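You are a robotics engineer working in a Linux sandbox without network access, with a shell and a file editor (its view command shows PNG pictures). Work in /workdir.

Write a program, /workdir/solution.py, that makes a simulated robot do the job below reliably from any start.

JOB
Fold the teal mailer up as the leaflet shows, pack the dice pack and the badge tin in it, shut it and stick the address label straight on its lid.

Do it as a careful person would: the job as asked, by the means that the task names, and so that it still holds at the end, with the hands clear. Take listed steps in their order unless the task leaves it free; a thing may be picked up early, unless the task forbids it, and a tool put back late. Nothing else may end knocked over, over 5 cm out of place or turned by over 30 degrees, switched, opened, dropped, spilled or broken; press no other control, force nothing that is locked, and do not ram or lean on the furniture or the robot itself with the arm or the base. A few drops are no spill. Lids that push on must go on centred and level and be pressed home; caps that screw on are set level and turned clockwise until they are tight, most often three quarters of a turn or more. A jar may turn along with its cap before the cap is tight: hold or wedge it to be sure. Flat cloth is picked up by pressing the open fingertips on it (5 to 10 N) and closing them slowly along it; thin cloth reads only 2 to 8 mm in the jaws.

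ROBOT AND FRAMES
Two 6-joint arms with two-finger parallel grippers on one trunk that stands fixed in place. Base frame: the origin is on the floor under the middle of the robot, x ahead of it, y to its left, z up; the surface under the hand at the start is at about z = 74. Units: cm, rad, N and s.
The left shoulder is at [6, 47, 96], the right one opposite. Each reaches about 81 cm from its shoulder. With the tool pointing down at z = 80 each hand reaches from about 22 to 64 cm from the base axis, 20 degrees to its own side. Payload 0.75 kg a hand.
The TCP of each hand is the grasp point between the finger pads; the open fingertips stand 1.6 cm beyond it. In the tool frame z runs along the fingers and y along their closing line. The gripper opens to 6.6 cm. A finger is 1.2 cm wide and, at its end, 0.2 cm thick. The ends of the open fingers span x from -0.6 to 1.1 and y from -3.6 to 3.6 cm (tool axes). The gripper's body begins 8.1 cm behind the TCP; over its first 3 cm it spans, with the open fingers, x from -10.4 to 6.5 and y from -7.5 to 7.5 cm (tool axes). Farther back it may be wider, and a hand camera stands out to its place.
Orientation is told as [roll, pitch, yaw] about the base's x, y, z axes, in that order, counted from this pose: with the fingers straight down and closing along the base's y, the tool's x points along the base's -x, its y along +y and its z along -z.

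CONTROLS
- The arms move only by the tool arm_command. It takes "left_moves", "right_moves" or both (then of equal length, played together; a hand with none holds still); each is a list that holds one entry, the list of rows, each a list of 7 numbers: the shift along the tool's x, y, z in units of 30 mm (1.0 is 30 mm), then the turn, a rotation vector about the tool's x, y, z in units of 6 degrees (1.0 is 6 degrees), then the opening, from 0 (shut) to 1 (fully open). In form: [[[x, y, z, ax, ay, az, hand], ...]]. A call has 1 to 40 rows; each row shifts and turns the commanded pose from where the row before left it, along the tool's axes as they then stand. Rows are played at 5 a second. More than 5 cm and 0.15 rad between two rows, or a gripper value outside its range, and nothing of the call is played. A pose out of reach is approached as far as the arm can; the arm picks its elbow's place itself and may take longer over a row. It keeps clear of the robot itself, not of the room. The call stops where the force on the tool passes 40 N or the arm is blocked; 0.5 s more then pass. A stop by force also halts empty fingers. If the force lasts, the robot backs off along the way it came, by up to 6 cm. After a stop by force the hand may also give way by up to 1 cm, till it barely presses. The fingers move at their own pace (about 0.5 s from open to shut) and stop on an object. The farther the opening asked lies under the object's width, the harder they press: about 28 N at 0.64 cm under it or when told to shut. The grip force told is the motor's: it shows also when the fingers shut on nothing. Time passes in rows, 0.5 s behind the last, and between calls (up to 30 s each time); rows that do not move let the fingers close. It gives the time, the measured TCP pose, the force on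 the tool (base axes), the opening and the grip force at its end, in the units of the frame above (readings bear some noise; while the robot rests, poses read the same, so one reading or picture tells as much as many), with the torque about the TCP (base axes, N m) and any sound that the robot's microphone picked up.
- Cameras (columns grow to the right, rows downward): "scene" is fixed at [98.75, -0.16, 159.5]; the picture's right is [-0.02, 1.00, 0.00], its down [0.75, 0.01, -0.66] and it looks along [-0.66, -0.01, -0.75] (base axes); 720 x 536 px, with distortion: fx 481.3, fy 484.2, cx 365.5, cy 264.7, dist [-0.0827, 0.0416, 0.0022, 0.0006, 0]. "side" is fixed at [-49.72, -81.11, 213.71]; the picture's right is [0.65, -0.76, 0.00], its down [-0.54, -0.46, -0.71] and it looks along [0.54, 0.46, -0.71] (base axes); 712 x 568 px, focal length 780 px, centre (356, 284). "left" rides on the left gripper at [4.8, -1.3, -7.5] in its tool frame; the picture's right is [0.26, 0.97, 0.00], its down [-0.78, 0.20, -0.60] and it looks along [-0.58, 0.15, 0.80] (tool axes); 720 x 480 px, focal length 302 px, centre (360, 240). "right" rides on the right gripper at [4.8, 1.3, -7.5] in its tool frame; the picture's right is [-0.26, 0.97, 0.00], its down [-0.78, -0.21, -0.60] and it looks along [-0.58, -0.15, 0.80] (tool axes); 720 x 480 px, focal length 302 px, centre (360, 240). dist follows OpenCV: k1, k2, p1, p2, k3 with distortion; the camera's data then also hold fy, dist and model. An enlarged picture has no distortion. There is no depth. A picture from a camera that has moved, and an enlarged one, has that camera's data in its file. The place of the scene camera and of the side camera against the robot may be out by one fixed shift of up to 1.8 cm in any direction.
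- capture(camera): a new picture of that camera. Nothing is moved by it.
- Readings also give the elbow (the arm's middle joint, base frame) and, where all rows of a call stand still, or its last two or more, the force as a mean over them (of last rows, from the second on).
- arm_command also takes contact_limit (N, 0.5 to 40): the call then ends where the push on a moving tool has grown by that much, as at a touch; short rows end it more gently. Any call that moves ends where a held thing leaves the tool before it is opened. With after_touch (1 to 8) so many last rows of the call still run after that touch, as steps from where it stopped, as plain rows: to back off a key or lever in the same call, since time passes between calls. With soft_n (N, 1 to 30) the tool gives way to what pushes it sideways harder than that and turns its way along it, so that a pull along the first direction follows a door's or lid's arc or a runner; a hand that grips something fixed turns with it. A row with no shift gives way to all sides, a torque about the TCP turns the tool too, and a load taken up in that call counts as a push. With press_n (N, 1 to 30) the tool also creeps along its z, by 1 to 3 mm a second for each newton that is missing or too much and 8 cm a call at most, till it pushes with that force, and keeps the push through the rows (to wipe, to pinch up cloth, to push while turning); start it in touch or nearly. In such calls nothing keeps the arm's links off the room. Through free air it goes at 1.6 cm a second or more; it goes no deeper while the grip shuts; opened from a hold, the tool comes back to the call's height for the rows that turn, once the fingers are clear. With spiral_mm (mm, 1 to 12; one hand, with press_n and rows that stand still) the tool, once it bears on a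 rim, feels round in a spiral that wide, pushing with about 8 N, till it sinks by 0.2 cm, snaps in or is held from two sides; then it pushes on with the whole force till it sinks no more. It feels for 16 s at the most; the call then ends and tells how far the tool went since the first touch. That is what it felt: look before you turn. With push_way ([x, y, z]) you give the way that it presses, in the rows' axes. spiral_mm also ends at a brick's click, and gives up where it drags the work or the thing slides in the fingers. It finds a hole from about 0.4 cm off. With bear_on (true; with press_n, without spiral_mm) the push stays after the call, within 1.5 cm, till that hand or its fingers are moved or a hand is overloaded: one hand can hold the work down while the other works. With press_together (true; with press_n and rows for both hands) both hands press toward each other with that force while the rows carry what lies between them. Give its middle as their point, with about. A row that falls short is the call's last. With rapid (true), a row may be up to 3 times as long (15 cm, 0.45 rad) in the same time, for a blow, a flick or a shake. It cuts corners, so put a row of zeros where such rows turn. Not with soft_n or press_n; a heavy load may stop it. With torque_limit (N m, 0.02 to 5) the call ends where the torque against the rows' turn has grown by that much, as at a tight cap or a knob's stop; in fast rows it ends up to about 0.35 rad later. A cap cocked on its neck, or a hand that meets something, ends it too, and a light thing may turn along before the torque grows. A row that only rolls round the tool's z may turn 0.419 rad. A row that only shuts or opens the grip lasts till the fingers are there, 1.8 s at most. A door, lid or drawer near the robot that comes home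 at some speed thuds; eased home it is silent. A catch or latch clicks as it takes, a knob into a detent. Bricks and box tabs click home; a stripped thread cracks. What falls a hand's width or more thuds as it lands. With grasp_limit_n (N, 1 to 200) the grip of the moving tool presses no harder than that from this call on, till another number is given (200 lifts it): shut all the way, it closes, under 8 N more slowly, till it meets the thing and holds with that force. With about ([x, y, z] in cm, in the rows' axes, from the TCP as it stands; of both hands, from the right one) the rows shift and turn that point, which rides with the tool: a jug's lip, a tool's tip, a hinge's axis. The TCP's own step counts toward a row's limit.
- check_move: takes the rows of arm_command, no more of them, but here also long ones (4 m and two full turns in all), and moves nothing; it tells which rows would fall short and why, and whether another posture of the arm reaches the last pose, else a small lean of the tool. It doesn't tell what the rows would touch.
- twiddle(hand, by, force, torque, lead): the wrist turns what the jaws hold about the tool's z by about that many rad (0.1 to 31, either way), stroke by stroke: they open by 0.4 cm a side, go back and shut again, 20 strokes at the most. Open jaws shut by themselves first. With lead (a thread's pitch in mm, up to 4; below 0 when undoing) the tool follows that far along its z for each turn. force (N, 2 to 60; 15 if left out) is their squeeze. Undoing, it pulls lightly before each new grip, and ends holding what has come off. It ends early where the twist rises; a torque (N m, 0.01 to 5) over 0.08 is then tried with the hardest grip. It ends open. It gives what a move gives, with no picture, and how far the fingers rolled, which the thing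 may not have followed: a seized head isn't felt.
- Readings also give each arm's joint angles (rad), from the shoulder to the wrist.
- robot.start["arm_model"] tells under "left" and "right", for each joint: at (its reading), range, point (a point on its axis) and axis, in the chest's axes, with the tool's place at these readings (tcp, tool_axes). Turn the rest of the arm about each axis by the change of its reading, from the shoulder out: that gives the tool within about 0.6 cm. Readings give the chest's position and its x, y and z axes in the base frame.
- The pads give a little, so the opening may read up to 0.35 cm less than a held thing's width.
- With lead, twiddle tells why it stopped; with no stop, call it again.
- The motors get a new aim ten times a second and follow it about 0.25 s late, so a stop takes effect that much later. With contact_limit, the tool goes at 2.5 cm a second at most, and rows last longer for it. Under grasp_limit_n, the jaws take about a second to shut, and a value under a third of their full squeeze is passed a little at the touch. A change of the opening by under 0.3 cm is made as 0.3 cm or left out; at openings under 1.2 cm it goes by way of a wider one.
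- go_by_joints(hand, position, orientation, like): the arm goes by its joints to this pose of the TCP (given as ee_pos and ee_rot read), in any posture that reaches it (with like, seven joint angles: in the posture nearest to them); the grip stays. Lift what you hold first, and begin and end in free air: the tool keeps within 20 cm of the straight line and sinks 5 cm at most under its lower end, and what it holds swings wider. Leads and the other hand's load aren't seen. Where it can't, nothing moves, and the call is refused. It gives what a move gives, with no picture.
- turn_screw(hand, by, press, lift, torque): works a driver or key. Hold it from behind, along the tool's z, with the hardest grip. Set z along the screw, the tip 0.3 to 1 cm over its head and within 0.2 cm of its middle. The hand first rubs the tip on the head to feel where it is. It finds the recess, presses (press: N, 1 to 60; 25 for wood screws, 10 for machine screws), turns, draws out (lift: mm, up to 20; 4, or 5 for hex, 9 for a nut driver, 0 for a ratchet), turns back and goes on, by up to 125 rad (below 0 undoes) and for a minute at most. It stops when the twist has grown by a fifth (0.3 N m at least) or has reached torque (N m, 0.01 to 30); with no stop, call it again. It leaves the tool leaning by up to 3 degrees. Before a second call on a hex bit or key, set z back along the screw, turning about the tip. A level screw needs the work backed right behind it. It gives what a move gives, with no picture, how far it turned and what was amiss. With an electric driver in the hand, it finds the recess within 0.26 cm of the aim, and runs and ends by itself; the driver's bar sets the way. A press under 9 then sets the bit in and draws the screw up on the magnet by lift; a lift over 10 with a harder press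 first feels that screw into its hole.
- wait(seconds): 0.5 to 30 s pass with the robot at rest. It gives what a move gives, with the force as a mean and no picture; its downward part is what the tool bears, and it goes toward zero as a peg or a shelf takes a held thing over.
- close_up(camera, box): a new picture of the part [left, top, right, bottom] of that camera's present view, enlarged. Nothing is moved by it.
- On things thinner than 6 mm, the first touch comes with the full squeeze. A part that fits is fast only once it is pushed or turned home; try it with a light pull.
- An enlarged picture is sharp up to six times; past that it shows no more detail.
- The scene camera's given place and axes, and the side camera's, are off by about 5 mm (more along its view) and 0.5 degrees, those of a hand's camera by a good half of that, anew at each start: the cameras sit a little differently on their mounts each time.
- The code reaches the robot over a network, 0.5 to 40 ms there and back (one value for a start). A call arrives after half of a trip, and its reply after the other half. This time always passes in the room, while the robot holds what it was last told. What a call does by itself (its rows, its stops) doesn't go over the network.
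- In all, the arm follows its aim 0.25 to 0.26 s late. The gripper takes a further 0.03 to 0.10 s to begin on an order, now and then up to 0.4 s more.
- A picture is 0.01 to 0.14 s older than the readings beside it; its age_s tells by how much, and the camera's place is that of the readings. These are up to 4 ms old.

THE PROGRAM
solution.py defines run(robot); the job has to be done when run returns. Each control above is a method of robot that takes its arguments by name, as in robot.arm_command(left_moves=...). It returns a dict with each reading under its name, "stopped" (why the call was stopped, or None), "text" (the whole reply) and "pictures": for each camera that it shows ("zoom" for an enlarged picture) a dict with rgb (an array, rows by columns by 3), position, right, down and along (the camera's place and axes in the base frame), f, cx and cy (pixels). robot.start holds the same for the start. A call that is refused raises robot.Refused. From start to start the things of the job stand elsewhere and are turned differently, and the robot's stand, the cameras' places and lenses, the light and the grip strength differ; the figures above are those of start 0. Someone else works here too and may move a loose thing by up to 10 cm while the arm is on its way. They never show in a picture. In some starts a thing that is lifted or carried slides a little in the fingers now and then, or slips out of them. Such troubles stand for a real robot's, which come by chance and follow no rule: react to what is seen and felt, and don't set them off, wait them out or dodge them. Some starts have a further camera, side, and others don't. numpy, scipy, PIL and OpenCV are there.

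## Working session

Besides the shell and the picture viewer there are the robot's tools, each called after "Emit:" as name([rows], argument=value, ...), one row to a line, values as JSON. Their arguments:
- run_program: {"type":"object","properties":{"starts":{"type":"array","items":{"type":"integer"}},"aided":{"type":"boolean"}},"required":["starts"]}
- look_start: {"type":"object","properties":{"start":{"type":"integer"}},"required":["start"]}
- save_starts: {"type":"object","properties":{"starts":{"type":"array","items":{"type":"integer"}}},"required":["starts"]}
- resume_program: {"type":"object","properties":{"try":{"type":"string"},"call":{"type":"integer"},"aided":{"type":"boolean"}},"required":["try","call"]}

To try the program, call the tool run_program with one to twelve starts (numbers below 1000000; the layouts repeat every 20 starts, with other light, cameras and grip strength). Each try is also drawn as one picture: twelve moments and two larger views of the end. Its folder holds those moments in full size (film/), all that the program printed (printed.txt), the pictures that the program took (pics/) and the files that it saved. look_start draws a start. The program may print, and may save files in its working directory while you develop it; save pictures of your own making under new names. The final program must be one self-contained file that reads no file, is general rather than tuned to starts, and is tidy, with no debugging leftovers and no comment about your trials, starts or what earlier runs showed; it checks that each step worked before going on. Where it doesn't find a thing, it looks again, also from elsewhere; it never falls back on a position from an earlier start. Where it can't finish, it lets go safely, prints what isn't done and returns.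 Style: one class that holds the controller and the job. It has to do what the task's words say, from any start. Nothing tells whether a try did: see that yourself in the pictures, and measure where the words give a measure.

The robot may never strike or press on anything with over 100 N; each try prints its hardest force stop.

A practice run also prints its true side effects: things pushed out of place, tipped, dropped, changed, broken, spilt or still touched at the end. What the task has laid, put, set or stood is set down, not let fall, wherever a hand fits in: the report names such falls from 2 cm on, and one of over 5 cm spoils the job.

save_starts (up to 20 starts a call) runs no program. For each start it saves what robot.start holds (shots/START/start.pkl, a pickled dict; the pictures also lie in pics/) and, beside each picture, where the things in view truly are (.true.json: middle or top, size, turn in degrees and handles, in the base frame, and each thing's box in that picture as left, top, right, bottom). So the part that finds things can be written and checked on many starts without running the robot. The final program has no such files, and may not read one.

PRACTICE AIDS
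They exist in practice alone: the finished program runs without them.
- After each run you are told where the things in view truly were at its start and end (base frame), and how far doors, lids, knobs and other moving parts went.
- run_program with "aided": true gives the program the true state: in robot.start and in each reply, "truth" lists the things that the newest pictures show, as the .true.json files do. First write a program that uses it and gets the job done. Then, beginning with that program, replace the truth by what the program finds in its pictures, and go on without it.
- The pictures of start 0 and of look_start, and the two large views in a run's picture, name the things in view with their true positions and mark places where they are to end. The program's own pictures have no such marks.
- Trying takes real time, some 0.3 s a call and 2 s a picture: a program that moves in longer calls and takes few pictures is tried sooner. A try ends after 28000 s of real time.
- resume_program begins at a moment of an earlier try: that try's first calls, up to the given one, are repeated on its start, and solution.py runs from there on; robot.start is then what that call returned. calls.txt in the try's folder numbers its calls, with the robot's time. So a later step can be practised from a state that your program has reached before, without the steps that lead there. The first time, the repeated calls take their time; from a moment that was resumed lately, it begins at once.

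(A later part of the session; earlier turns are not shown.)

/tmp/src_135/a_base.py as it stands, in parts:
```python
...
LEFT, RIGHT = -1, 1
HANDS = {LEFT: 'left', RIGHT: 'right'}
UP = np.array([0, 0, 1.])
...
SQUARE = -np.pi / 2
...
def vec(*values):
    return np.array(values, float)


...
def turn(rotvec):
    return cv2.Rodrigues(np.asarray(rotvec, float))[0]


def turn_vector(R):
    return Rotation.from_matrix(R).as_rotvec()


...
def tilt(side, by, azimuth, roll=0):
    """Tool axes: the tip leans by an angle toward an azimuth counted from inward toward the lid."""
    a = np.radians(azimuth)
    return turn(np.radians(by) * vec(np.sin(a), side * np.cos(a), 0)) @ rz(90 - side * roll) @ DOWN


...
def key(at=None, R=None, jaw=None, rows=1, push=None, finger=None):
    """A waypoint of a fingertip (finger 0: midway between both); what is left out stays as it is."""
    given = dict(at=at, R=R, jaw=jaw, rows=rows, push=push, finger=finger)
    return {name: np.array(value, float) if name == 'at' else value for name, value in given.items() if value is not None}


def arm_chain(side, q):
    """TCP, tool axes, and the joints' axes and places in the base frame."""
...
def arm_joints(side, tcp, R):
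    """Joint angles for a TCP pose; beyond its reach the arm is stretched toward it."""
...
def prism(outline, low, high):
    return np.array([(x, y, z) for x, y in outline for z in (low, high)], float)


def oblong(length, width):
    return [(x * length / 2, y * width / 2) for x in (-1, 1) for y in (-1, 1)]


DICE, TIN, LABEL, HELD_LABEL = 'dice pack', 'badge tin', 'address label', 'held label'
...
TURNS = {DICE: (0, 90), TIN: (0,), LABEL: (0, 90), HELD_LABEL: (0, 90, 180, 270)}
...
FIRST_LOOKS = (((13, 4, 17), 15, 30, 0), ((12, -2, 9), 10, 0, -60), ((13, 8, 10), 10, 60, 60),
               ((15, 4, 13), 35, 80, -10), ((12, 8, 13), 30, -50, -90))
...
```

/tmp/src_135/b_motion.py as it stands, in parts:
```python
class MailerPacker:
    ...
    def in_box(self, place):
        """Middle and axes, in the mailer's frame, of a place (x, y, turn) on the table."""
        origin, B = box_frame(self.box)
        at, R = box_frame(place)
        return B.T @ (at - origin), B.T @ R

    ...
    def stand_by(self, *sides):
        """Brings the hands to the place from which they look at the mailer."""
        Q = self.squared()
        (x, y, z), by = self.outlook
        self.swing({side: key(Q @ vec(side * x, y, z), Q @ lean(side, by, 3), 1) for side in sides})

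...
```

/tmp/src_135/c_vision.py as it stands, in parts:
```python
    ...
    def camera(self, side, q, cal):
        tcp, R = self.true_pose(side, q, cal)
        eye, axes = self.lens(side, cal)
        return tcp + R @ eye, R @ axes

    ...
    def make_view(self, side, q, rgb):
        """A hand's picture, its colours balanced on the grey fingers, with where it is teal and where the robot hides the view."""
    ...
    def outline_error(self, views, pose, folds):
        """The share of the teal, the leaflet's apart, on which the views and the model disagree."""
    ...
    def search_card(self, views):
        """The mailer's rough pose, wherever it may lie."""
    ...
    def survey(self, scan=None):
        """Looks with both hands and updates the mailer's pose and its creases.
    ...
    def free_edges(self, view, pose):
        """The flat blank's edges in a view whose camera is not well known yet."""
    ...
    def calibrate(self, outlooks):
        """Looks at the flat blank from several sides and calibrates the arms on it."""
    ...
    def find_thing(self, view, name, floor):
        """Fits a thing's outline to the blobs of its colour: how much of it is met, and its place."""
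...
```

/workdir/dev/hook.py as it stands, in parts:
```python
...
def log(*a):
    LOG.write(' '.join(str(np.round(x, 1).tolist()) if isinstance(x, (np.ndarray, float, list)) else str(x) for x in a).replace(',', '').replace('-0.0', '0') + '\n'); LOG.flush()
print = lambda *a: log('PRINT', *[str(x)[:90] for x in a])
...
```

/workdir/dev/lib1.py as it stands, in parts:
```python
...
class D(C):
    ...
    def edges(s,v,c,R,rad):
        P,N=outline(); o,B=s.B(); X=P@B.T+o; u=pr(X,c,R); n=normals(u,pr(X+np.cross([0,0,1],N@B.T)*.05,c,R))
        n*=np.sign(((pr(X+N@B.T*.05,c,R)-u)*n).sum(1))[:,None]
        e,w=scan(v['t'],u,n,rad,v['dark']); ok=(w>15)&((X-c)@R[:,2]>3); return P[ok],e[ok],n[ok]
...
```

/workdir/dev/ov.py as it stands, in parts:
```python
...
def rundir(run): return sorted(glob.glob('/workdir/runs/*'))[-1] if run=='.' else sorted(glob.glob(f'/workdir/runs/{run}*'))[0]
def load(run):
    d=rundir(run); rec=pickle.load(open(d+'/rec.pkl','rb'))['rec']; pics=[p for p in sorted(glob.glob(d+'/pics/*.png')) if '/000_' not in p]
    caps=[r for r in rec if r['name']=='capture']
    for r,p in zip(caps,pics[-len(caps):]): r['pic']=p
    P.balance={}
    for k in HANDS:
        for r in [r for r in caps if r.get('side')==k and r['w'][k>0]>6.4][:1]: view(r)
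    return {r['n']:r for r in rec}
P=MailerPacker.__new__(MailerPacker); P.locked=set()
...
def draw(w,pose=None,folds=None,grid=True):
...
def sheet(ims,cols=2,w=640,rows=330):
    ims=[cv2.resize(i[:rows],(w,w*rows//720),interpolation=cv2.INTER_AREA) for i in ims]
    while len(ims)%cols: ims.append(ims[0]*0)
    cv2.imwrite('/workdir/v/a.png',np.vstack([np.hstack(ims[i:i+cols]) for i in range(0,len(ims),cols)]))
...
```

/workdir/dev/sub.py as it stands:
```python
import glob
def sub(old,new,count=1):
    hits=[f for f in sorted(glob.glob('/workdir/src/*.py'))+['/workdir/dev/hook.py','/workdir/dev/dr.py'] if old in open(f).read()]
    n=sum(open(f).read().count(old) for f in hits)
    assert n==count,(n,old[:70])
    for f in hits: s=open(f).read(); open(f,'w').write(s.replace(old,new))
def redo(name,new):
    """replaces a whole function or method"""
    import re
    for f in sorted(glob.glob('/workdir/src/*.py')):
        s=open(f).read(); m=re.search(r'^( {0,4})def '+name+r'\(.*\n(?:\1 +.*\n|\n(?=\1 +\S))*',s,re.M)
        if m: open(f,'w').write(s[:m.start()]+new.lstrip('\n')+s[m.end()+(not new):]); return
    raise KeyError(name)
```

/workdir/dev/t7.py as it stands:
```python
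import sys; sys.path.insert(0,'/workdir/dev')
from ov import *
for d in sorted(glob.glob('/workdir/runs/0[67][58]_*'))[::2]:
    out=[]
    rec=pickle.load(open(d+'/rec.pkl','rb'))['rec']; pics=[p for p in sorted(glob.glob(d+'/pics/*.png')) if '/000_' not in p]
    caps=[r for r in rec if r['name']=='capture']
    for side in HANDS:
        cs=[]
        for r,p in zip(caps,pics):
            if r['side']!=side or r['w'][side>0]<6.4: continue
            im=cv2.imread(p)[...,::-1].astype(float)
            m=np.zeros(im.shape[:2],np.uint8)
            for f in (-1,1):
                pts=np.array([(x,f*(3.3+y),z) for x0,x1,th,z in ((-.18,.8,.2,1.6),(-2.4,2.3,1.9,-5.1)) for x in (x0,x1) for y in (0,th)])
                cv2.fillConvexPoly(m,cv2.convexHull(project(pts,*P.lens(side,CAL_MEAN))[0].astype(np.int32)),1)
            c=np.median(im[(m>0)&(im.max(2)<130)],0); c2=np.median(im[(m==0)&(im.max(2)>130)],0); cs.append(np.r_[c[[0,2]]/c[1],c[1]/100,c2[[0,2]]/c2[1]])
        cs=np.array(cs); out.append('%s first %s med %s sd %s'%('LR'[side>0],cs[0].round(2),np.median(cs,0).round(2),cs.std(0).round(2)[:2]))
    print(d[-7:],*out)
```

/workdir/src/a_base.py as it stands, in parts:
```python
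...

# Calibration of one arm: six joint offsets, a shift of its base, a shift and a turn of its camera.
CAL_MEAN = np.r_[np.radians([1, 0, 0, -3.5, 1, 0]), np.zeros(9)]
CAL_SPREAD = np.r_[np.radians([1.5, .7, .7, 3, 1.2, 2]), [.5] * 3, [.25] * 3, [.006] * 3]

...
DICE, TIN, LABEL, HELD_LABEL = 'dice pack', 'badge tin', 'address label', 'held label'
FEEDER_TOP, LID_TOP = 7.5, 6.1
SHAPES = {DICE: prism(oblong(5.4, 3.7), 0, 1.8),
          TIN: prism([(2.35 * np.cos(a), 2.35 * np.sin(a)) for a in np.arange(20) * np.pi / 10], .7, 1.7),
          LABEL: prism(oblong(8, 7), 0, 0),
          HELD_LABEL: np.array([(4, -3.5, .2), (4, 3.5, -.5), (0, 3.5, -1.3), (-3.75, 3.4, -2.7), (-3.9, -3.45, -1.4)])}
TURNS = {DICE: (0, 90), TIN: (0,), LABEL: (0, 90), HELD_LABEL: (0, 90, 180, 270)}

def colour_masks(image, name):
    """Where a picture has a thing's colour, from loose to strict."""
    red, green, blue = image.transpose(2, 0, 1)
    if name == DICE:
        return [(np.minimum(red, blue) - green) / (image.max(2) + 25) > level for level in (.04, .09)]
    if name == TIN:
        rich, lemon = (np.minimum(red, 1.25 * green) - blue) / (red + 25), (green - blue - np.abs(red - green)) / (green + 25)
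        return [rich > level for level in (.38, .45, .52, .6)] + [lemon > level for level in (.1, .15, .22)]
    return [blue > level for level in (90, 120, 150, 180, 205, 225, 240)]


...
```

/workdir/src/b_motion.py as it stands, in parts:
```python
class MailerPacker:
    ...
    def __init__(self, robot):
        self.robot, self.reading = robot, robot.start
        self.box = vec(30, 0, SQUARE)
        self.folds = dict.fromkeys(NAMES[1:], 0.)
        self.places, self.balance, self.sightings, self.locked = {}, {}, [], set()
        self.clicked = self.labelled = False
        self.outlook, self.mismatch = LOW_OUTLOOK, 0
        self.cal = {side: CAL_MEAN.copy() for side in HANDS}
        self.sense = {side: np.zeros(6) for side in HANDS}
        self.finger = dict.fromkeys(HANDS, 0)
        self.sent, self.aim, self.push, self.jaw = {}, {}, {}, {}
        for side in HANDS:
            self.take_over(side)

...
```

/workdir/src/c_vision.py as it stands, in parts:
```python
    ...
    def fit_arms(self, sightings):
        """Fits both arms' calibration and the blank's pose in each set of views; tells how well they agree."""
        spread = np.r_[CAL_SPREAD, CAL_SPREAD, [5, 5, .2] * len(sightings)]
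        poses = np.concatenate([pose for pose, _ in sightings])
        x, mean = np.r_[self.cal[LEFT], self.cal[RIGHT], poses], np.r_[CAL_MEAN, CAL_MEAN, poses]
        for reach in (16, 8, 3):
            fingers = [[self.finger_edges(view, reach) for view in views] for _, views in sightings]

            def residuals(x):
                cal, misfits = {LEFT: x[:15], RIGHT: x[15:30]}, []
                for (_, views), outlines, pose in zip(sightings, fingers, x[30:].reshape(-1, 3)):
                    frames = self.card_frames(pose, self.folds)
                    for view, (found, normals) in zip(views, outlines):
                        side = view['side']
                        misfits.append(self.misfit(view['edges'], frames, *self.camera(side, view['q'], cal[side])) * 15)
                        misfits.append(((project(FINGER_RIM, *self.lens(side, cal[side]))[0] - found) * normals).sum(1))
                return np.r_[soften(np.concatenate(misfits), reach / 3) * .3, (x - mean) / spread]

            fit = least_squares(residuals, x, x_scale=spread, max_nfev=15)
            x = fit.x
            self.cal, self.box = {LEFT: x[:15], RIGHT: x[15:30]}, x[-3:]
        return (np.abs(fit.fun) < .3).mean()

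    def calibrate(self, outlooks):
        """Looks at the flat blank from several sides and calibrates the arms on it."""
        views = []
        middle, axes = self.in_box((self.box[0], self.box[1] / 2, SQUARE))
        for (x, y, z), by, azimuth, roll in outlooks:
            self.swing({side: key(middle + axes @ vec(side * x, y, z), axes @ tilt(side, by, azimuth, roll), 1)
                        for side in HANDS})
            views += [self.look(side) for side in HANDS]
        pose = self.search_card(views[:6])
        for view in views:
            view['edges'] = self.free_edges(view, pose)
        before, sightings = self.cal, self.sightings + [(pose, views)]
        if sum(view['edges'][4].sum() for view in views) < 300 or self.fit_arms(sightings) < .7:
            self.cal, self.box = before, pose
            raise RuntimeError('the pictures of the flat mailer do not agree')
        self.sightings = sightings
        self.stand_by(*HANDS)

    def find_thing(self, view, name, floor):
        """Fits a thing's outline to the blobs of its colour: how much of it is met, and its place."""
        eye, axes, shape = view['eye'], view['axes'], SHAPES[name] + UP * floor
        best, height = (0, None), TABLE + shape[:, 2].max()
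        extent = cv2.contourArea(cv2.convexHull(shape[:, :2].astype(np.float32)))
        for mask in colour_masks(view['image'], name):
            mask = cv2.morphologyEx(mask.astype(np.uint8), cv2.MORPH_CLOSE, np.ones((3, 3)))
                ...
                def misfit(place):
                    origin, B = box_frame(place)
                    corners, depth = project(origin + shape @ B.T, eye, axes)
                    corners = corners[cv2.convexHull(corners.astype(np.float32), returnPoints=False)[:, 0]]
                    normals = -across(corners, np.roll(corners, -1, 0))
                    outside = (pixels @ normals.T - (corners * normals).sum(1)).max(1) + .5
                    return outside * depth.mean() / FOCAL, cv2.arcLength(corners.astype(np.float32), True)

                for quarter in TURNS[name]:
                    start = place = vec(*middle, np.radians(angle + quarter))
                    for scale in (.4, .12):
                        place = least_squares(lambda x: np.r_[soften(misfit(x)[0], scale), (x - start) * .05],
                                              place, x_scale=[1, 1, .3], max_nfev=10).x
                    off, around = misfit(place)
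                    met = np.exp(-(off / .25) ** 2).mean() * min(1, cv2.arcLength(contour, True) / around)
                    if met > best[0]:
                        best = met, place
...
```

Emit:
run_program(starts=[215], aided=true)

```text
start 215: the program ran to its end; ended at 186 s after 93 calls; force stops 0; side effects: none; picture: runs/138_start215/film.png
truly, at the start (base frame, cm): teal mailer middle [31.8, -5.1, 74.1], turned -112.0 degrees; dice pack middle [36.4, 32.5, 74.9], turned 113.0 degrees; teal mailer inside top [32.1, -5.2, 74.3], turned -112.0 degrees; badge tin middle [55.5, 29.0, 74.8], turned 66.0 degrees; address label middle [41.0, -41.6, 81.5], turned -119.0 degrees; teal mailer back wall middle [39.5, -8.2, 74.1], turned to -0.0 degrees (shut 90.0, open 0.0); teal mailer right back ear middle [35.1, -18.7, 74.1], turned to 0.0 degrees (shut 90.0, open 0.0); teal mailer right outer wall middle [27.1, -16.5, 74.1], turned to -0.0 degrees (shut 90.0, open 0.0); teal mailer right wall top middle [25.9, -19.5, 74.1], turned to 0.0 degrees (shut 90.0, open 0.0); teal mailer front wall middle [24.1, -1.9, 74.1], turned to 0.0 degrees (shut 90.0, open 0.0); teal mailer right front ear middle [19.9, -12.5, 74.1], turned to -0.0 degrees (shut 90.0, open 0.0); teal mailer lid middle [47.1, -11.3, 74.1], turned to -0.0 degrees (shut 90.0, open 0.0); teal mailer right lid wing middle [43.2, -20.9, 74.1], turned to 0.0 degrees (shut 90.0, open 0.0); teal mailer right inner wall middle [24.6, -22.5, 74.1], turned to 0.0 degrees (shut 90.0, open 0.0); teal mailer left back ear middle [43.7, 2.3, 74.1], turned to 0.0 degrees (shut 90.0, open 0.0); teal mailer left outer wall middle [36.4, 6.3, 74.1], turned to -0.0 degrees (shut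 90.0, open 0.0)
truly, at the end (base frame, cm): teal mailer middle [31.8, 2.1, 74.2], turned -92.0 degrees; dice pack middle [36.4, 32.5, 74.9], turned 113.0 degrees; teal mailer inside top [32.2, 2.1, 74.3], turned -92.0 degrees; badge tin middle [45.0, 36.4, 74.8], turned 66.0 degrees; address label middle [41.0, -41.6, 81.5], turned -119.0 degrees; teal mailer left inner wall middle [32.5, 20.9, 74.2], turned to -0.0 degrees (shut 90.0, open 0.0); teal mailer left wall top middle [32.4, 17.7, 74.2], turned to 0.5 degrees (shut 90.0, open 0.0); teal mailer right inner wall middle [31.0, -16.7, 74.2], turned to -0.0 degrees (shut 90.0, open 0.0); teal mailer left outer wall middle [32.3, 14.4, 74.2], turned to -0.0 degrees (shut 90.0, open 0.0); teal mailer right wall top middle [31.1, -13.4, 74.2], turned to 0.2 degrees (shut 90.0, open 0.0); teal mailer left front ear middle [24.0, 13.8, 74.2], turned to 0.1 degrees (shut 90.0, open 0.0); teal mailer right outer wall middle [31.3, -10.1, 74.2], turned to -0.0 degrees (shut 90.0, open 0.0); teal mailer left back ear middle [40.4, 13.2, 74.2], turned to 0.1 degrees (shut 90.0, open 0.0); teal mailer right back ear middle [39.5, -9.5, 74.2], turned to 0.1 degrees (shut 90.0, open 0.0); teal mailer right front ear middle [23.1, -8.9, 74.2], turned to 0.1 degrees (shut 90.0, open 0.0); label feeder middle [45.2, -44.0, 77.7], turned -119.0 degrees
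truly, parts that move: teal mailer back wall turns from 90 (shut) to 0 (open) degrees: -0 at the start, -0 to -0 on the way, 0 at the end; teal mailer right back ear turns from 90 (shut) to 0 (open) degrees: 0 at the start, 0 to 0.1 on the way, 0.1 at the end; teal mailer right outer wall turns from 90 (shut) to 0 (open) degrees: -0 at the start, -0 to -0 on the way, -0 at the end; teal mailer right wall top turns from 90 (shut) to 0 (open) degrees: 0 at the start, 0 to 0.2 on the way, 0.2 at the end; teal mailer front wall turns from 90 (shut) to 0 (open) degrees: 0 at the start, 0 to 0.1 on the way, 0.1 at the end; teal mailer right front ear turns from 90 (shut) to 0 (open) degrees: -0 at the start, -0 to 0.1 on the way, 0.1 at the end; teal mailer lid turns from 90 (shut) to 0 (open) degrees: -0 at the start, -0 to -0 on the way, -0 at the end; teal mailer right lid wing turns from 90 (shut) to 0 (open) degrees: 0 at the start, 0 to 0 on the way, 0 at the end
```

```bash
cd /workdir && cat runs/138_start215/log.txt; cat dev/reg.py | cut -c1-200; P=$(ls runs/137_start219/pics | grep png | cut -c1-5 | awk '$1>="340" && $1<="405"' | sed -n '1,2p;3,6p;8p;10p;12p;14p;16p;18p' | tr '\n' ' '); dev/m 137_start219 4 330 $P
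```

```text
== 0 finding the mailer @0 t=0 cpu=0
19 cal agree 0.91 edges [124 168 242 144 23 105 114 142 20 122] box [32.6 -5.4 -112.2] gauge [0.8 -0.3 -0.2]
22 calibrate [0.0 0.1 -0.1] 435 97 2 |
== 1 making room @22 t=41 cpu=12
24   pack met 0.99 [0.3 -0.1 -0.4]
26   pack met 0.97 [0.3 -0.1 -0.2]
28   tin met 0.81 [0.7 0 0.0]
30   tin met 0.92 [0.4 -0.3 0.0]
33 clutter (36 36) 0.151
35 clutter (46 36) 0.009
37 clutter (56 35) 0.019
39 clutter (63 33) 0.017
41 clutter (25 30) 0.073
43   tin met 0.92 [0.3 -0.2 0.0]
46   tin met 0.99 [0.2 -0.3 0.0]
53   tin met 0.94 [0.3 -0.1 0.0]
56 move_aside [0 0 0] 422 96 2 |
== 2 laying the mailer square @56 t=105 cpu=16
64 drag [0.1 0.0 0.2] 473 96 1 |
71 drag [0.0 0.0 0] 477 95 2 |
84 cal agree 0.87 edges [202 222 111 112 166 162 130 128] box [32.8 1.8 -92.6] gauge [1.0 -0.3 -0.6]
87 calibrate [-0.1 -0.1 -0.1] 470 96 2 |
PRINT The mailer is folded packed shut and labelled.
END 93 t 186.3
# reg.py run..: replays all surveys of these runs offline; prints quality and errors against truth
import sys; sys.path.insert(0,'/workdir/dev')
from ov import *
def short(n): return ''.join(w[0] for w in {'front': 'front wall', 'back': 'back wall', 'tuck': 'tuck flap'}.get(n, n.replace(' wing', ' lid wing')).split())
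fc=P.fit_card
def fit(views,*a):
    r=fc(views,*a); P.q=(r[2].sum(),r[2].mean(),P.outline_error(views,r[0],r[1])); return r
P.fit_card=fit
for run in sys.argv[1:]:
    R=load(run); Q=[]; bad=[]
    for n,r in R.items():
        if 'after' not in r: continue
        V={k['side']:view(k) for k in (R[n-1],r)}; P.look=lambda s:V[s]
        try: P.survey(r['scan'])
        except RuntimeError: bad.append('%d:LOST'%n); continue
        m=r['T'].get('teal mailer'); e=P.box-vec(*m['centre'][:2],np.radians(m['yaw']))-(0 if r['gauge'] is None else r['gauge'])
        Q.append((*P.q,np.linalg.norm(e[:2]),abs(e[2])*57.3))
        bad+=['%d:%s %.0f/%.0f'%(n,short(k),P.folds[k],r['TF'][k]) for k in (r['scan'] or {}) if k in r['TF'] and abs(P.folds[k]-r['TF'][k])>8]
    Q=np.array(Q); print(run,'n %d min %d | found %.2f min %.2f | outl %.2f max %.2f | pos %.2f max %.2f | yaw %.2f max %.1f'%(Q[:,0].mean(),Q[:,0].min(),Q[:,1].mean(),Q[:,1].min(),Q[:,2].mean(),Q[:,2
```

View /workdir/v/a.png

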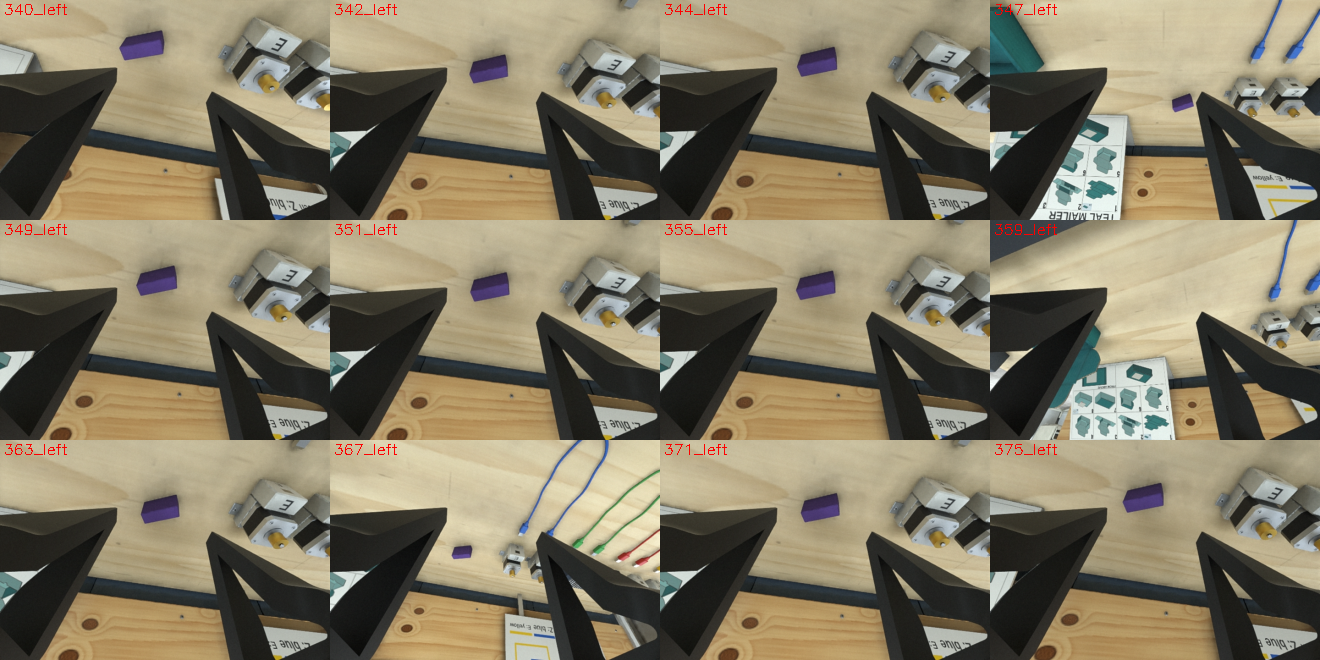

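```bash
cd /workdir && cat runs/137_start215/pics/081_left.json; echo; cat dev/ov.py | cut -c1-220; python3 - <<'EOF'
import json,numpy as np,pickle,sys
sys.path.insert(0,'/workdir/dev')
from ov import *
R=load('138_start215')
for n in (6,63):
    r=R[n]; print(n,r['q'], arm_chain(r['side'],r['q'])[0])
EOF
cat runs/138_start215/pics/007_left.json
```

```text
{"position": [19.16, 22.22, 96.91], "right": [-0.1627, 0.7848, -0.5981], "down": [0.7822, 0.4721, 0.4066], "along": [0.6014, -0.4017, -0.6906], "f": 302.1, "cx": 360.0, "cy": 240.0, "age_s": 0.029}
# ov.py run n [n..]: overlays of the looks that end at these calls (surveys: both hands).  importable for offline tests
import sys,glob,pickle,copy,time,os
exec(''.join(open(f).read() for f in sorted(glob.glob(os.environ.get('SRC','/workdir/src')+'/*.py'))))
def rundir(run): return sorted(glob.glob('/workdir/runs/*'))[-1] if run=='.' else sorted(glob.glob(f'/workdir/runs/{run}*'))[0]
def load(run):
    d=rundir(run); rec=pickle.load(open(d+'/rec.pkl','rb'))['rec']; pics=[p for p in sorted(glob.glob(d+'/pics/*.png')) if '/000_' not in p]
    caps=[r for r in rec if r['name']=='capture']
    for r,p in zip(caps,pics[-len(caps):]): r['pic']=p
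    P.balance={}
    for k in HANDS:
        for r in [r for r in caps if r.get('side')==k and r['w'][k>0]>6.4][:1]: view(r)
    return {r['n']:r for r in rec}
P=MailerPacker.__new__(MailerPacker); P.locked=set()
def view(r): P.reading=dict(left_width=r['w'][0],right_width=r['w'][1]); P.locked=r.get('locked',set()); P.cal=r['cal']; P.box=r['box'].copy(); P.folds=dict(r['folds']); return P.make_view(r['side'],r['q'],cv2.imread(r['
def draw(w,pose=None,folds=None,grid=True):
    im=np.ascontiguousarray(w['image'][...,::-1]).astype(np.uint8)
    if pose is None: return im
    im[...,2][w['hidden']>.5]=np.minimum(im[...,2][w['hidden']>.5],200)+40
    e=P.card_edges(w,pose,folds,.2); fr=P.card_frames(pose,folds); px=project(np.einsum('nij,nj->ni',fr[0][e[1]],e[0])+fr[1][e[1]],w['eye'],w['axes'])[0]
    for p,s in zip(px,e[4]): cv2.circle(im,tuple(np.round(p).astype(int)),2,(0,255,255) if s else (0,0,255),-1)
    g=GRID[sample(w['hidden'],GRID)<.1]; bad=np.isfinite(P.card_depths(w,g,*fr).min(1))!=(sample(w['teal'],g)>.5)
    for p in g[bad]: cv2.circle(im,tuple(p.astype(int)),4,(255,0,255),1)
    return im
def sheet(ims,cols=2,w=640,rows=330):
    ims=[cv2.resize(i[:rows],(w,w*rows//720),interpolation=cv2.INTER_AREA) for i in ims]
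    while len(ims)%cols: ims.append(ims[0]*0)
    cv2.imwrite('/workdir/v/a.png',np.vstack([np.hstack(ims[i:i+cols]) for i in range(0,len(ims),cols)]))
if __name__=='__main__':
    ims=[]; R=None
    for a in sys.argv[1:]:
        if R is None or a.endswith(':'): R=load(a.rstrip(':')); continue
        n=int(a); r=R[n]
        for k in ((n-1,n) if 'after' in r else (n,)):
            im=draw(view(R[k]),*r.get('after',())); cv2.putText(im,str(k),(5,25),0,.8,(0,0,255),2); ims.append(im)
    sheet(ims)
6 [0.803 0.279 1.674 0.133 0.92  0.784] [37.28217747 11.55869828 92.84607189]
63 [ 0.738 -0.14   2.442  0.956  0.592 -0.108] [23.64490001 18.6300712  90.6364536 ]
{"position": [31.7, 12.07, 99.93], "right": [-0.2865, 0.9147, -0.2851], "down": [0.6972, 0.4032, 0.5928], "along": [0.6571, -0.0289, -0.7533], "f": 302.1, "cx": 360.0, "cy": 240.0, "age_s": 0.038}
```

```bash
cd /workdir && cat > dev/replay.py <<'EOF'
# offline replay of an unaided run's pictures; mounts taken from a dev run
import sys,json; sys.path.insert(0,'/workdir/dev')
from ov import *
def campose(p):
    j=json.load(open(p[:-3]+'json')); return np.array(j['position']),Rotation.from_matrix(np.array([j['right'],j['down'],j['along']]).T).as_matrix()
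def mounts(run):
    M={}
    for r in load(run).values():
        if 'pic' in r and 'side' in r:
            t,R=arm_chain(r['side'],r['q'])[:2]; e,A=campose(r['pic']); M.setdefault(r['side'],[]).append(np.r_[R.T@(e-t),turn_vector(R.T@A)])
    print({k:np.std(v,0).round(3) for k,v in M.items()})
    return {k:np.mean(v,0) for k,v in M.items()}
def player(run,M):
    pics=[p for p in sorted(glob.glob(rundir(run)+'/pics/*.png')) if '/000_' not in p]
    class O(MailerPacker):
        def __init__(s):
            s.take_over=lambda k:None
            class Rb: start=dict(left_width=6.59,right_width=6.59)
            super().__init__(Rb); s.pics=list(pics); s.views={}
        def swing(s,g): pass
        def get(s,n):
            p=[p for p in pics if f'/{n:03d}_' in p][0]; side=LEFT if 'left' in p else RIGHT
            e,A=campose(p); R=A@turn(M[side][3:]).T; q=arm_joints(side,e-R@M[side][:3],R)
            return s.make_view(side,q,cv2.imread(p)[...,::-1].copy())
        def look(s,side): return s.get(s.todo.pop(0))
    return O()
EOF
cat > /tmp/r215.py <<'EOF'
import sys; sys.path.insert(0,'/workdir/dev')
from replay import *
import ov
M=mounts('138_start215'); o=player('137_start215',M)
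fc=o.fit_card
def fit(views,*a):
    r=fc(views,*a); print('   fit',(r[0]*[1,1,57.3]).round(1),r[2].sum(),r[2].mean().round(2),round(o.outline_error(views,r[0],r[1]),2)); return r
o.fit_card=fit
o.todo=[3,4,7,8,10,11,14,15,17,18,21,22,25,26,67,68,81,82,90,91,94,95]
o.box=o.search_card([o.look(s) for s in HANDS]); print(o.box*[1,1,57.3])
o.calibrate(FIRST_LOOKS); print(o.box*[1,1,57.3],[int(v['edges'][4].sum()) for v in o.sightings[0][1]])
R=load('138_start215')
for k in HANDS: print((o.cal[k]*np.r_[[57.3]*6,[1]*6,[57.3]*3]).round(1)); print((R[22]['cal'][k]*np.r_[[57.3]*6,[1]*6,[57.3]*3]).round(1))
print(o.balance,P.balance)
o.survey(); o.survey(); o.box=vec(32,2,SQUARE)
try: o.survey()
except RuntimeError as e: print(e)
ov.P=o
sheet([draw(o.get(n),o.box,o.folds) for n in (81,82)])
EOF
python3 /tmp/r215.py
```

```text
{-1: array([0.033, 0.038, 0.026, 0.001, 0.001, 0.001]), 1: array([0.034, 0.028, 0.015, 0.001, 0.002, 0.002])}
[ 35.          -3.         -98.60162953]
[  32.59396062   -5.37593542 -112.17747042] [3, 152, 34, 138, 16, 108, 109, 117, 0, 127]
[-1.2 -0.4 -0.5  5.  -1.8  0.5  0.1  0.  -0.3 -0.1 -0.1  0.3 -0.1 -0.1
  0.2]
[-1.2 -0.3 -0.1  4.2 -2.2  1.1  0.1 -0.2 -0.1 -0.1 -0.1  0.3 -0.4 -0.3
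  0.1]
[ 0.   0.2 -0.2 -1.1 -2.4 -1.6 -0.1 -0.   0.1 -0.3 -0.2  0.1 -0.  -0.3
 -0.1]
[-0.1 -0.1  0.3 -1.1 -2.6 -1.8 -0.1  0.1  0.1 -0.3 -0.2  0.1 -0.1 -0.4
 -0.2]
{-1: array([0.96171427, 1.        , 1.1122222 ], dtype=float32), 1: array([0.95045453, 1.        , 1.066     ], dtype=float32)} {-1: array([0.96171427, 1.        , 1.1122222 ], dtype=float32), 1: array([0.952, 1.   , 1.092], dtype=float32)}
   fit [  32.6   -5.3 -112.3] 399 0.89 0.04
   fit [  32.6   -5.3 -112.3] 357 0.8 0.04
   fit [  32.6   -5.3 -112.3] 394 0.88 0.05
   fit [  32.6   -5.3 -112.3] 353 0.79 0.04
   fit [ 32.9   0.5 -95.2] 407 0.84 0.02
   fit [ 32.9   0.5 -95.2] 367 0.76 0.02
```

View /workdir/v/a.png

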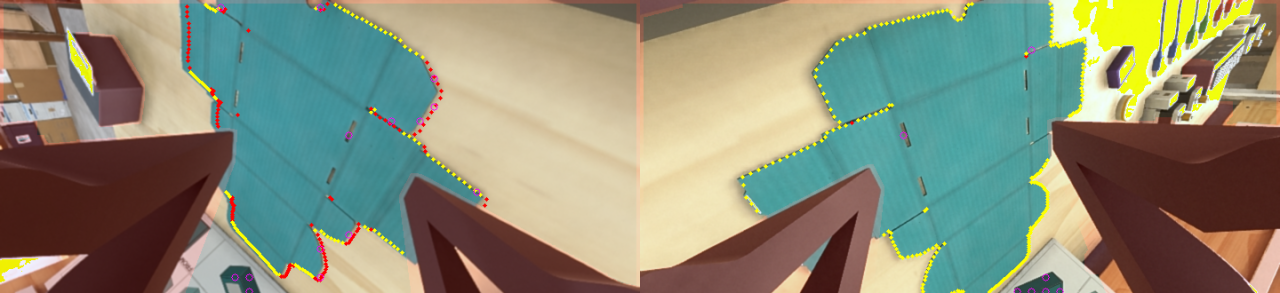

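```bash
cd /workdir && cat > /tmp/cals.py <<'EOF'
import glob,pickle,numpy as np,re
np.set_printoptions(precision=1,suppress=True,linewidth=200)
C={};E={}
for d in sorted(glob.glob('/workdir/runs/*')):
    m=re.search(r'/(\d+)_start(\d+)$',d)
    if not m or int(m[1])<65: continue
    try: p=pickle.load(open(d+'/rec.pkl','rb')); L=open(d+'/log.txt').read()
    except Exception: continue
    e=re.findall(r'cal agree (\S+) edges \[([^\]]*)\]',L)
    if 3 in p['marks'] and len(e)>=2 and len(p['marks'][3]['cal'][1])==15:
        C[int(m[2])]=p['marks'][3]['cal']; E[int(m[2])]=(m[1],[list(map(int,x[1].split())) for x in e[:2]],[x[0] for x in e])
print(len(C))
S=np.r_[[57.3]*6,[10]*6,[57.3]*3]
for k in (-1,1):
    A=np.array([c[k] for c in C.values()])*S
    print(k); print(' mean',A.mean(0)); print(' std ',A.std(0)); print(' min ',A.min(0)); print(' max ',A.max(0))
    print(np.histogram(A[:,3],np.arange(-9,10,1.5))[0])
bad=[(s,e) for s,e in E.items() if min(e[1][0])<50 or min(e[1][1])<50]
print(len(bad))
for s,e in bad[:25]: print(s,e[0],e[1][0],min(e[1][1]),e[2],(C[s][-1]*S)[[0,3,4]],(C[s][1]*S)[[0,3,4]])
pickle.dump((C,E),open('/tmp/cals.pkl','wb'))
EOF
python3 /tmp/cals.py; nproc
```

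```text
115
-1
 mean [-0.   0.  -0.1 -0.   0.1  0.1  0.  -0.8  0.   0.6  0.1  0.1  0.  -0.2 -0.1]
 std  [0.7 0.2 0.4 2.4 1.5 1.6 0.9 2.4 1.2 2.6 1.8 3.  0.2 0.2 0.1]
 min  [-1.3 -0.6 -0.7 -4.6 -3.3 -3.7 -2.2 -6.2 -3.3 -5.7 -4.6 -7.1 -0.3 -0.6 -0.4]
 max  [1.3 0.6 0.7 4.1 2.7 3.  1.7 4.1 3.3 6.8 5.1 8.6 0.5 0.3 0.2]
[ 0  0  4 19  7 17 37 22  9  0  0  0]
1
 mean [ 0.   0.   0.1 -0.4  0.1 -0.3 -0.   0.8  0.5  0.8 -0.2 -0.3 -0.1 -0.3  0. ]
 std  [1.  0.3 0.4 2.8 1.5 2.4 0.9 2.4 1.2 2.5 2.  3.  0.2 0.2 0.1]
 min  [-2.5 -0.7 -1.  -5.5 -2.6 -5.3 -1.8 -4.1 -2.7 -4.9 -5.9 -7.4 -0.5 -0.7 -0.3]
 max  [1.9 0.7 1.1 6.5 3.4 4.4 2.3 6.3 3.2 6.3 3.8 7.9 0.4 0.2 0.4]
[ 0  0  9  8 30 24 14 21  3  0  6  0]
8
19 075 [146, 144, 140, 144, 118, 124, 110, 0, 160, 161] 113 ['0.92', '0.88'] [ 0.7 -1.3  1.1] [-2.5  6.4  2. ]
59 080 [141, 138, 116, 136, 117, 124, 99, 3, 158, 160] 113 ['0.91', '0.87'] [ 0.8 -1.2  1. ] [-2.4  6.3  2.2]
73 112 [120, 119, 177, 158, 85, 105, 114, 77, 177, 41] 112 ['0.93', '0.88'] [ 0.2  0.3 -1.7] [-1.6  3.1  2.1]
79 112 [143, 140, 116, 127, 108, 119, 103, 33, 154, 157] 107 ['0.92', '0.88'] [ 0.7 -1.3  1.1] [-2.4  6.3  2.1]
159 117 [145, 143, 120, 135, 110, 124, 109, 0, 158, 190] 114 ['0.94', '0.90'] [ 0.8 -1.3  1. ] [-2.4  6.5  2. ]
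99 131 [142, 139, 120, 129, 118, 124, 97, 0, 164, 184] 113 ['0.93', '0.89'] [ 0.7 -1.2  1.1] [-2.4  6.3  2.2]
199 135 [143, 142, 121, 134, 119, 114, 110, 0, 162, 159] 117 ['0.92', '0.86'] [ 0.7 -1.3  1.1] [-2.3  6.4  2.2]
215 138 [124, 168, 242, 144, 23, 105, 114, 142, 20, 122] 111 ['0.91', '0.87'] [-1.2  4.  -2.2] [-0.1 -1.1 -2.5]
2
```

```bash
cd /workdir && cp -r src /tmp/src_137 && grep -n "CAL_MEAN" src/*.py dev/*.py | cut -c1-150 && python3 - <<'EOF'
import sys; sys.path.insert(0,'dev')
from sub import *
sub("""# Calibration of one arm: six joint offsets, a shift of its base, a shift and a turn of its camera.
CAL_MEAN = np.r_[np.radians([1, 0, 0, -3.5, 1, 0]), np.zeros(9)]
CAL_SPREAD = np.r_[np.radians([1.5, .7, .7, 3, 1.2, 2]), [.5] * 3, [.25] * 3, [.006] * 3]""",
"""# Calibration of one arm: six joint offsets, a shift of its base, a shift and a turn of its camera.
CAL_SPREAD = np.r_[np.radians([1.5, .7, .7, 3, 1.6, 2.2]), [.5] * 3, [.25] * 3, [.006] * 3]""")
sub("self.cal = {side: CAL_MEAN.copy() for side in HANDS}","self.cal = {side: np.zeros(len(CAL_SPREAD)) for side in HANDS}")
sub("np.r_[CAL_MEAN, CAL_MEAN, poses]","np.r_[np.zeros(30), poses]")
redo('calibrate','''    def calibrate(self, outlooks):
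        """Looks at the flat blank from several sides and calibrates the arms on it, again while some view finds few edges."""
        views = []
        middle, axes = self.in_box((self.box[0], self.box[1] / 2, SQUARE))
        for (x, y, z), by, azimuth, roll in outlooks:
            self.swing({side: key(middle + axes @ vec(side * x, y, z), axes @ tilt(side, by, azimuth, roll), 1)
                        for side in HANDS})
            views += [self.look(side) for side in HANDS]
        before = self.cal
        self.box = rough = self.search_card(views[:6])
        for _ in range(3):
            for view in views:
                view['eye'], view['axes'] = self.camera(view['side'], view['q'], self.cal[view['side']])
                view['edges'] = self.free_edges(view, self.box)
            found, sightings = [view['edges'][4] for view in views], self.sightings + [(self.box, views)]
            agreed = sum(map(np.sum, found)) > 300 and self.fit_arms(sightings) > .7
            if agreed and all(seen.sum() >= .75 * len(seen) for seen in found):
                break
        if not agreed:
            self.cal, self.box = before, rough
            raise RuntimeError('the pictures of the flat mailer do not agree')
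        self.sightings = sightings
        self.stand_by(*HANDS)
''')
EOF
cat > /tmp/rcal.py <<'EOF'
import sys; sys.path.insert(0,'/workdir/dev')
from ov import *
np.set_printoptions(precision=1,suppress=True,linewidth=200)
for run in sys.argv[1:]:
    R=load(run); caps=[r for r in R.values() if 'pic' in r and 'side' in r]
    ref=pickle.load(open(rundir(run)+'/rec.pkl','rb'))['marks'][3]
    class O(MailerPacker):
        take_over=swing=lambda s,k:None
        def look(s,side):
            r=caps.pop(0); return s.make_view(r['side'],r['q'],cv2.imread(r['pic'])[...,::-1].copy())
        def fit_arms(s,si):
            g=super().fit_arms(si); out.append('%.2f/%.2f'%(g,min(v['edges'][4].mean() if len(v['edges'][4]) else 1 for v in si[-1][1]))); return g
        def fit_card(s,views,*a):
            r=super().fit_card(views,*a); s.q=r[2].mean(); return r
    class Rb: start=dict(left_width=6.59,right_width=6.59)
    o=O(Rb); out=[]; t=time.process_time()
    o.box=o.search_card([o.look(s) for s in HANDS]); o.calibrate(FIRST_LOOKS); o.survey()
    d=[(o.cal[k]-ref['cal'][k])[[0,3,4,5]]*57.3 for k in HANDS]
    print(run,*out,'survey %.2f'%o.q,*d,'%.0fs'%(time.process_time()-t),flush=True)
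EOF
(OMP_NUM_THREADS=1 python3 /tmp/rcal.py 138_start215 135_start199 135_start88 135_start89 135_start90 135_start91 135_start92 112_start73 > /tmp/o1 2>&1 &  OMP_NUM_THREADS=1 python3 /tmp/rcal.py 135_start93 135_start94 135_start95 135_start196 135_start197 135_start198 131_start99 117_start159 > /tmp/o2 2>&1; wait); cat /tmp/o1 /tmp/o2; sed -i 's/^R=load.*$//; s/; print((R\[22\].*$//' /tmp/r215.py; python3 /tmp/r215.py
```

```text
src/a_base.py:43:CAL_MEAN = np.r_[np.radians([1, 0, 0, -3.5, 1, 0]), np.zeros(9)]
src/b_motion.py:13:        self.cal = {side: CAL_MEAN.copy() for side in HANDS}
src/c_vision.py:198:        x, mean = np.r_[self.cal[LEFT], self.cal[RIGHT], poses], np.r_[CAL_MEAN, CAL_MEAN, poses]
dev/light.py:8:    rgb=cv2.imread(f)[...,::-1]; P.balance={}; P.reading=dict(left_width=6.59,right_width=6.59); P.cal={k:CAL_MEAN for k in HANDS}
dev/light.py:13:        c=project((FINGER_CORNERS+[0,3.3,0])*[1,finger,1],*P.lens(side,CAL_MEAN))[0]; cv2.fillConvexPoly(fm,cv2.convexHull(c.astype(np
dev/t7.py:15:                cv2.fillConvexPoly(m,cv2.convexHull(project(pts,*P.lens(side,CAL_MEAN))[0].astype(np.int32)),1)
138_start215 0.89/0.93 survey 0.98 [-0.2  0.  -0.1 -0. ] [-0.2 -0.  -0.1 -0.2] 11s
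135_start199 0.92/0.90 survey 0.95 [-0.  -0.1 -0.1  0.1] [-0.   0.   0.  -0.1] 8s
135_start88 0.92/0.91 survey 0.95 [0.1 0.1 0.1 0.1] [ 0.  -0.1 -0.   0.1] 9s
135_start89 0.93/0.90 survey 0.93 [-0.2 -0.1  0.  -0.1] [-0.1  0.   0.2 -0.1] 10s
135_start90 0.90/0.92 survey 0.95 [ 0.1 -0.   0.1 -0.1] [0.  0.  0.  0.2] 10s
135_start91 0.90/0.92 survey 0.94 [-0.1  0.  -0.2 -0.1] [-0.   0.1  0.  -0.1] 11s
135_start92 0.94/0.94 survey 0.97 [-0.2 -0.1 -0.  -0. ] [-0.   0.1  0.3 -0.1] 10s
112_start73 0.93/0.89 survey 0.94 [ 0.1 -0.2 -0.1  0.3] [ 0.2  0.  -0.1 -0. ] 12s
135_start93 0.90/0.90 survey 0.91 [-0.1  0.   0.  -0. ] [-0.2 -0.1  0.1 -0.1] 11s
135_start94 0.90/0.92 survey 0.96 [0.2 0.  0.  0.3] [0.1 0.1 0.1 0. ] 8s
135_start95 0.90/0.90 survey 0.97 [-0.1  0.1  0.  -0.1] [-0.2  0.  -0.  -0.1] 11s
135_start196 0.90/0.93 survey 0.97 [-0.1 -0.1  0.  -0.2] [-0.1  0.  -0.1  0.2] 11s
135_start197 0.92/0.91 survey 0.94 [-0.1 -0.1 -0.   0. ] [-0.2 -0.1 -0.  -0.1] 12s
135_start198 0.84/0.94 survey 0.96 [-0.1 -0.   0.1 -0.2] [-0.3 -0.2 -0.  -0. ] 12s
131_start99 0.93/0.93 survey 0.94 [-0.3 -0.3 -0.1 -0. ] [-0.2  0.1  0.  -0.3] 10s
117_start159 0.94/0.94 survey 0.88 [-0.1 -0.1  0.  -0.1] [-0.1  0.   0.   0. ] 11s
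{-1: array([0.033, 0.038, 0.026, 0.001, 0.001, 0.001]), 1: array([0.034, 0.028, 0.015, 0.001, 0.002, 0.002])}
[  30.           -6.         -110.06162953]
[  32.73445161   -5.35748908 -112.35032067] [121, 152, 237, 138, 66, 108, 109, 117, 198, 127]
[-1.3 -0.  -0.3  4.1 -2.4  1.1  0.1 -0.1  0.  -0.1 -0.1  0.3 -0.3 -0.2
  0.2]
[-0.1  0.2 -0.2 -1.1 -2.4 -1.6 -0.1  0.1  0.1 -0.3 -0.2  0.1 -0.  -0.3
 -0.1]
{-1: array([0.96171427, 1.        , 1.1122222 ], dtype=float32), 1: array([0.95045453, 1.        , 1.066     ], dtype=float32)} {-1: array([0.96171427, 1.        , 1.1122222 ], dtype=float32), 1: array([0.952, 1.   , 1.092], dtype=float32)}
   fit [  32.7   -5.3 -112.4] 440 0.99 0.02
   fit [  32.7   -5.3 -112.4] 440 0.99 0.02
   fit [  32.7   -5.2 -112.3] 440 0.98 0.02
   fit [  32.7   -5.3 -112.3] 435 0.97 0.02
   fit [ 33.    0.6 -95.3] 460 0.97 0.01
   fit [ 33.    0.6 -95.2] 459 0.97 0.01
```

```bash
cd /workdir && sed -i 's/CAL_MEAN/np.zeros(15)/g' dev/light.py dev/t7.py && python3 - <<'EOF'
import sys; sys.path.insert(0,'dev')
from sub import *
sub("""FEEDER_TOP, LID_TOP = 7.5, 6.1
SHAPES = {DICE: prism(oblong(5.4, 3.7), 0, 1.8),
          TIN: prism([(2.35 * np.cos(a), 2.35 * np.sin(a)) for a in np.arange(20) * np.pi / 10], .7, 1.7),
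          LABEL""","""ON_EDGE = {DICE: (DICE + ' on its side', DICE + ' on its end'), TIN: (TIN + ' on its rim',), LABEL: ()}
FEEDER_TOP, LID_TOP = 7.5, 6.1
TIN_RIM = [(2.35 * np.cos(a), 2.35 * np.sin(a)) for a in np.arange(20) * np.pi / 10]
SHAPES = {DICE: prism(oblong(5.4, 3.7), 0, 1.8),
          ON_EDGE[DICE][0]: prism(oblong(5.4, 1.8), 0, 3.7),
          ON_EDGE[DICE][1]: prism(oblong(3.7, 1.8), 0, 5.4),
          TIN: prism(TIN_RIM, .7, 1.7),
          ON_EDGE[TIN][0]: prism(TIN_RIM, -.85, .85)[:, [0, 2, 1]] + UP * 2.35,
          LABEL""")
sub("TURNS = {DICE: (0, 90), TIN: (0,), LABEL: (0, 90), HELD_LABEL: (0, 90, 180, 270)}","TURNS = {TIN: (0,), HELD_LABEL: (0, 90, 180, 270)}")
sub("for quarter in TURNS[name]:","for quarter in TURNS.get(name, (0, 90)):")
sub("""    if name == DICE:
        return [(np.minimum""","""    if name.startswith(DICE):
        return [(np.minimum""")
sub("""    if name == TIN:
        rich""","""    if name.startswith(TIN):
        rich""")
EOF
cat > /tmp/r219.py <<'EOF'
import sys; sys.path.insert(0,'/workdir/dev')
from replay import *
import ov
M=mounts('138_start215'); o=player('137_start219',M)
o.todo=[3,4,7,8,10,11,14,15,17,18,21,22,25,26]
o.box=o.search_card([o.look(s) for s in HANDS]); o.calibrate(FIRST_LOOKS); o.survey(); print(o.box*[1,1,57.3])
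pickle.dump((o.cal,o.balance),open('/tmp/cal219.pkl','wb'))
for n in (319,322,340,342,344,347,367,375):
    v=o.get(n); out=[]
    for s in (DICE,*ON_EDGE[DICE]):
        m,p=o.find_thing(v,s,0); out.append('%.2f %s'%(m,None if p is None else (p*[1,1,57.3]).round(1)))
    print(n,*out)
EOF
python3 /tmp/r219.py; grep -n "go_by" runs/137_start219/calls.txt | head -8 | cut -d: -f2- | paste - - - -; sed -n 268,292p runs/137_start219/calls.txt | cut -c1-40 | awk '{printf "%s:%s:%s ", $1, $2, substr($4,1,3)}'; dev/m 137_start219 3 400 319 322 340
```

```text
{-1: array([0.033, 0.038, 0.026, 0.001, 0.001, 0.001]), 1: array([0.034, 0.028, 0.015, 0.001, 0.002, 0.002])}
[ 25.5906113    1.94561646 -93.97259925]
319 0.93 [56.5 47.5 98.5] 0.62 [55.7 47.4 98. ] 0.47 [54.9 47.  98.5]
322 0.99 [56.4 47.4 98.3] 0.45 [55.9 47.6 98.2] 0.43 [56.3 47.1 98.5]
340 0.46 [ 53.8  44.4 116.1] 0.94 [ 53.9  44.7 117.2] 0.47 [ 52.8  45.  116.7]
342 0.55 [ 54.8  45.  116. ] 0.90 [ 53.9  44.6 117.5] 0.47 [ 52.4  44.8 117.1]
344 0.51 [ 54.   44.5 116.1] 0.91 [ 53.9  44.6 117.6] 0.48 [ 52.6  44.9 117.3]
347 0.75 [ 54.9  45.  112. ] 0.75 [ 53.9  44.7 112. ] 0.00 None
367 0.61 [ 55.2  44.5 115. ] 0.00 None 0.00 None
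375 0.49 [ 54.1  44.5 116.4] 0.91 [ 54.   44.7 117.5] 0.46 [ 52.8  44.9 117.4]
1 1.1 s go_by_joints	2 2.6 s go_by_joints	281 758.1 s go_by_joints	282 758.9 s go_by_joints
285 767.5 s go_by_joints	286 768.9 s go_by_joints	339 835.0 s go_by_joints	340 835.7 s go_by_joints
268:733.4:arm 269:734.3:arm 270:734.3:cap 271:736.7:arm 272:742.9:arm 273:743.0:cap 274:743.0:cap 275:747.0:arm 276:747.0:cap 277:752.2:arm 278:753.2:arm 279:753.2:cap 280:757.4:arm 281:758.1:go_ 282:758.9:go_ 283:762.4:arm 284:765.8:arm 285:767.5:go_ 286:768.9:go_ 287:777.5:arm 288:778.2:arm 289:780.4:arm 290:780.4:cap 291:782.6:arm 292:788.8:arm 
```

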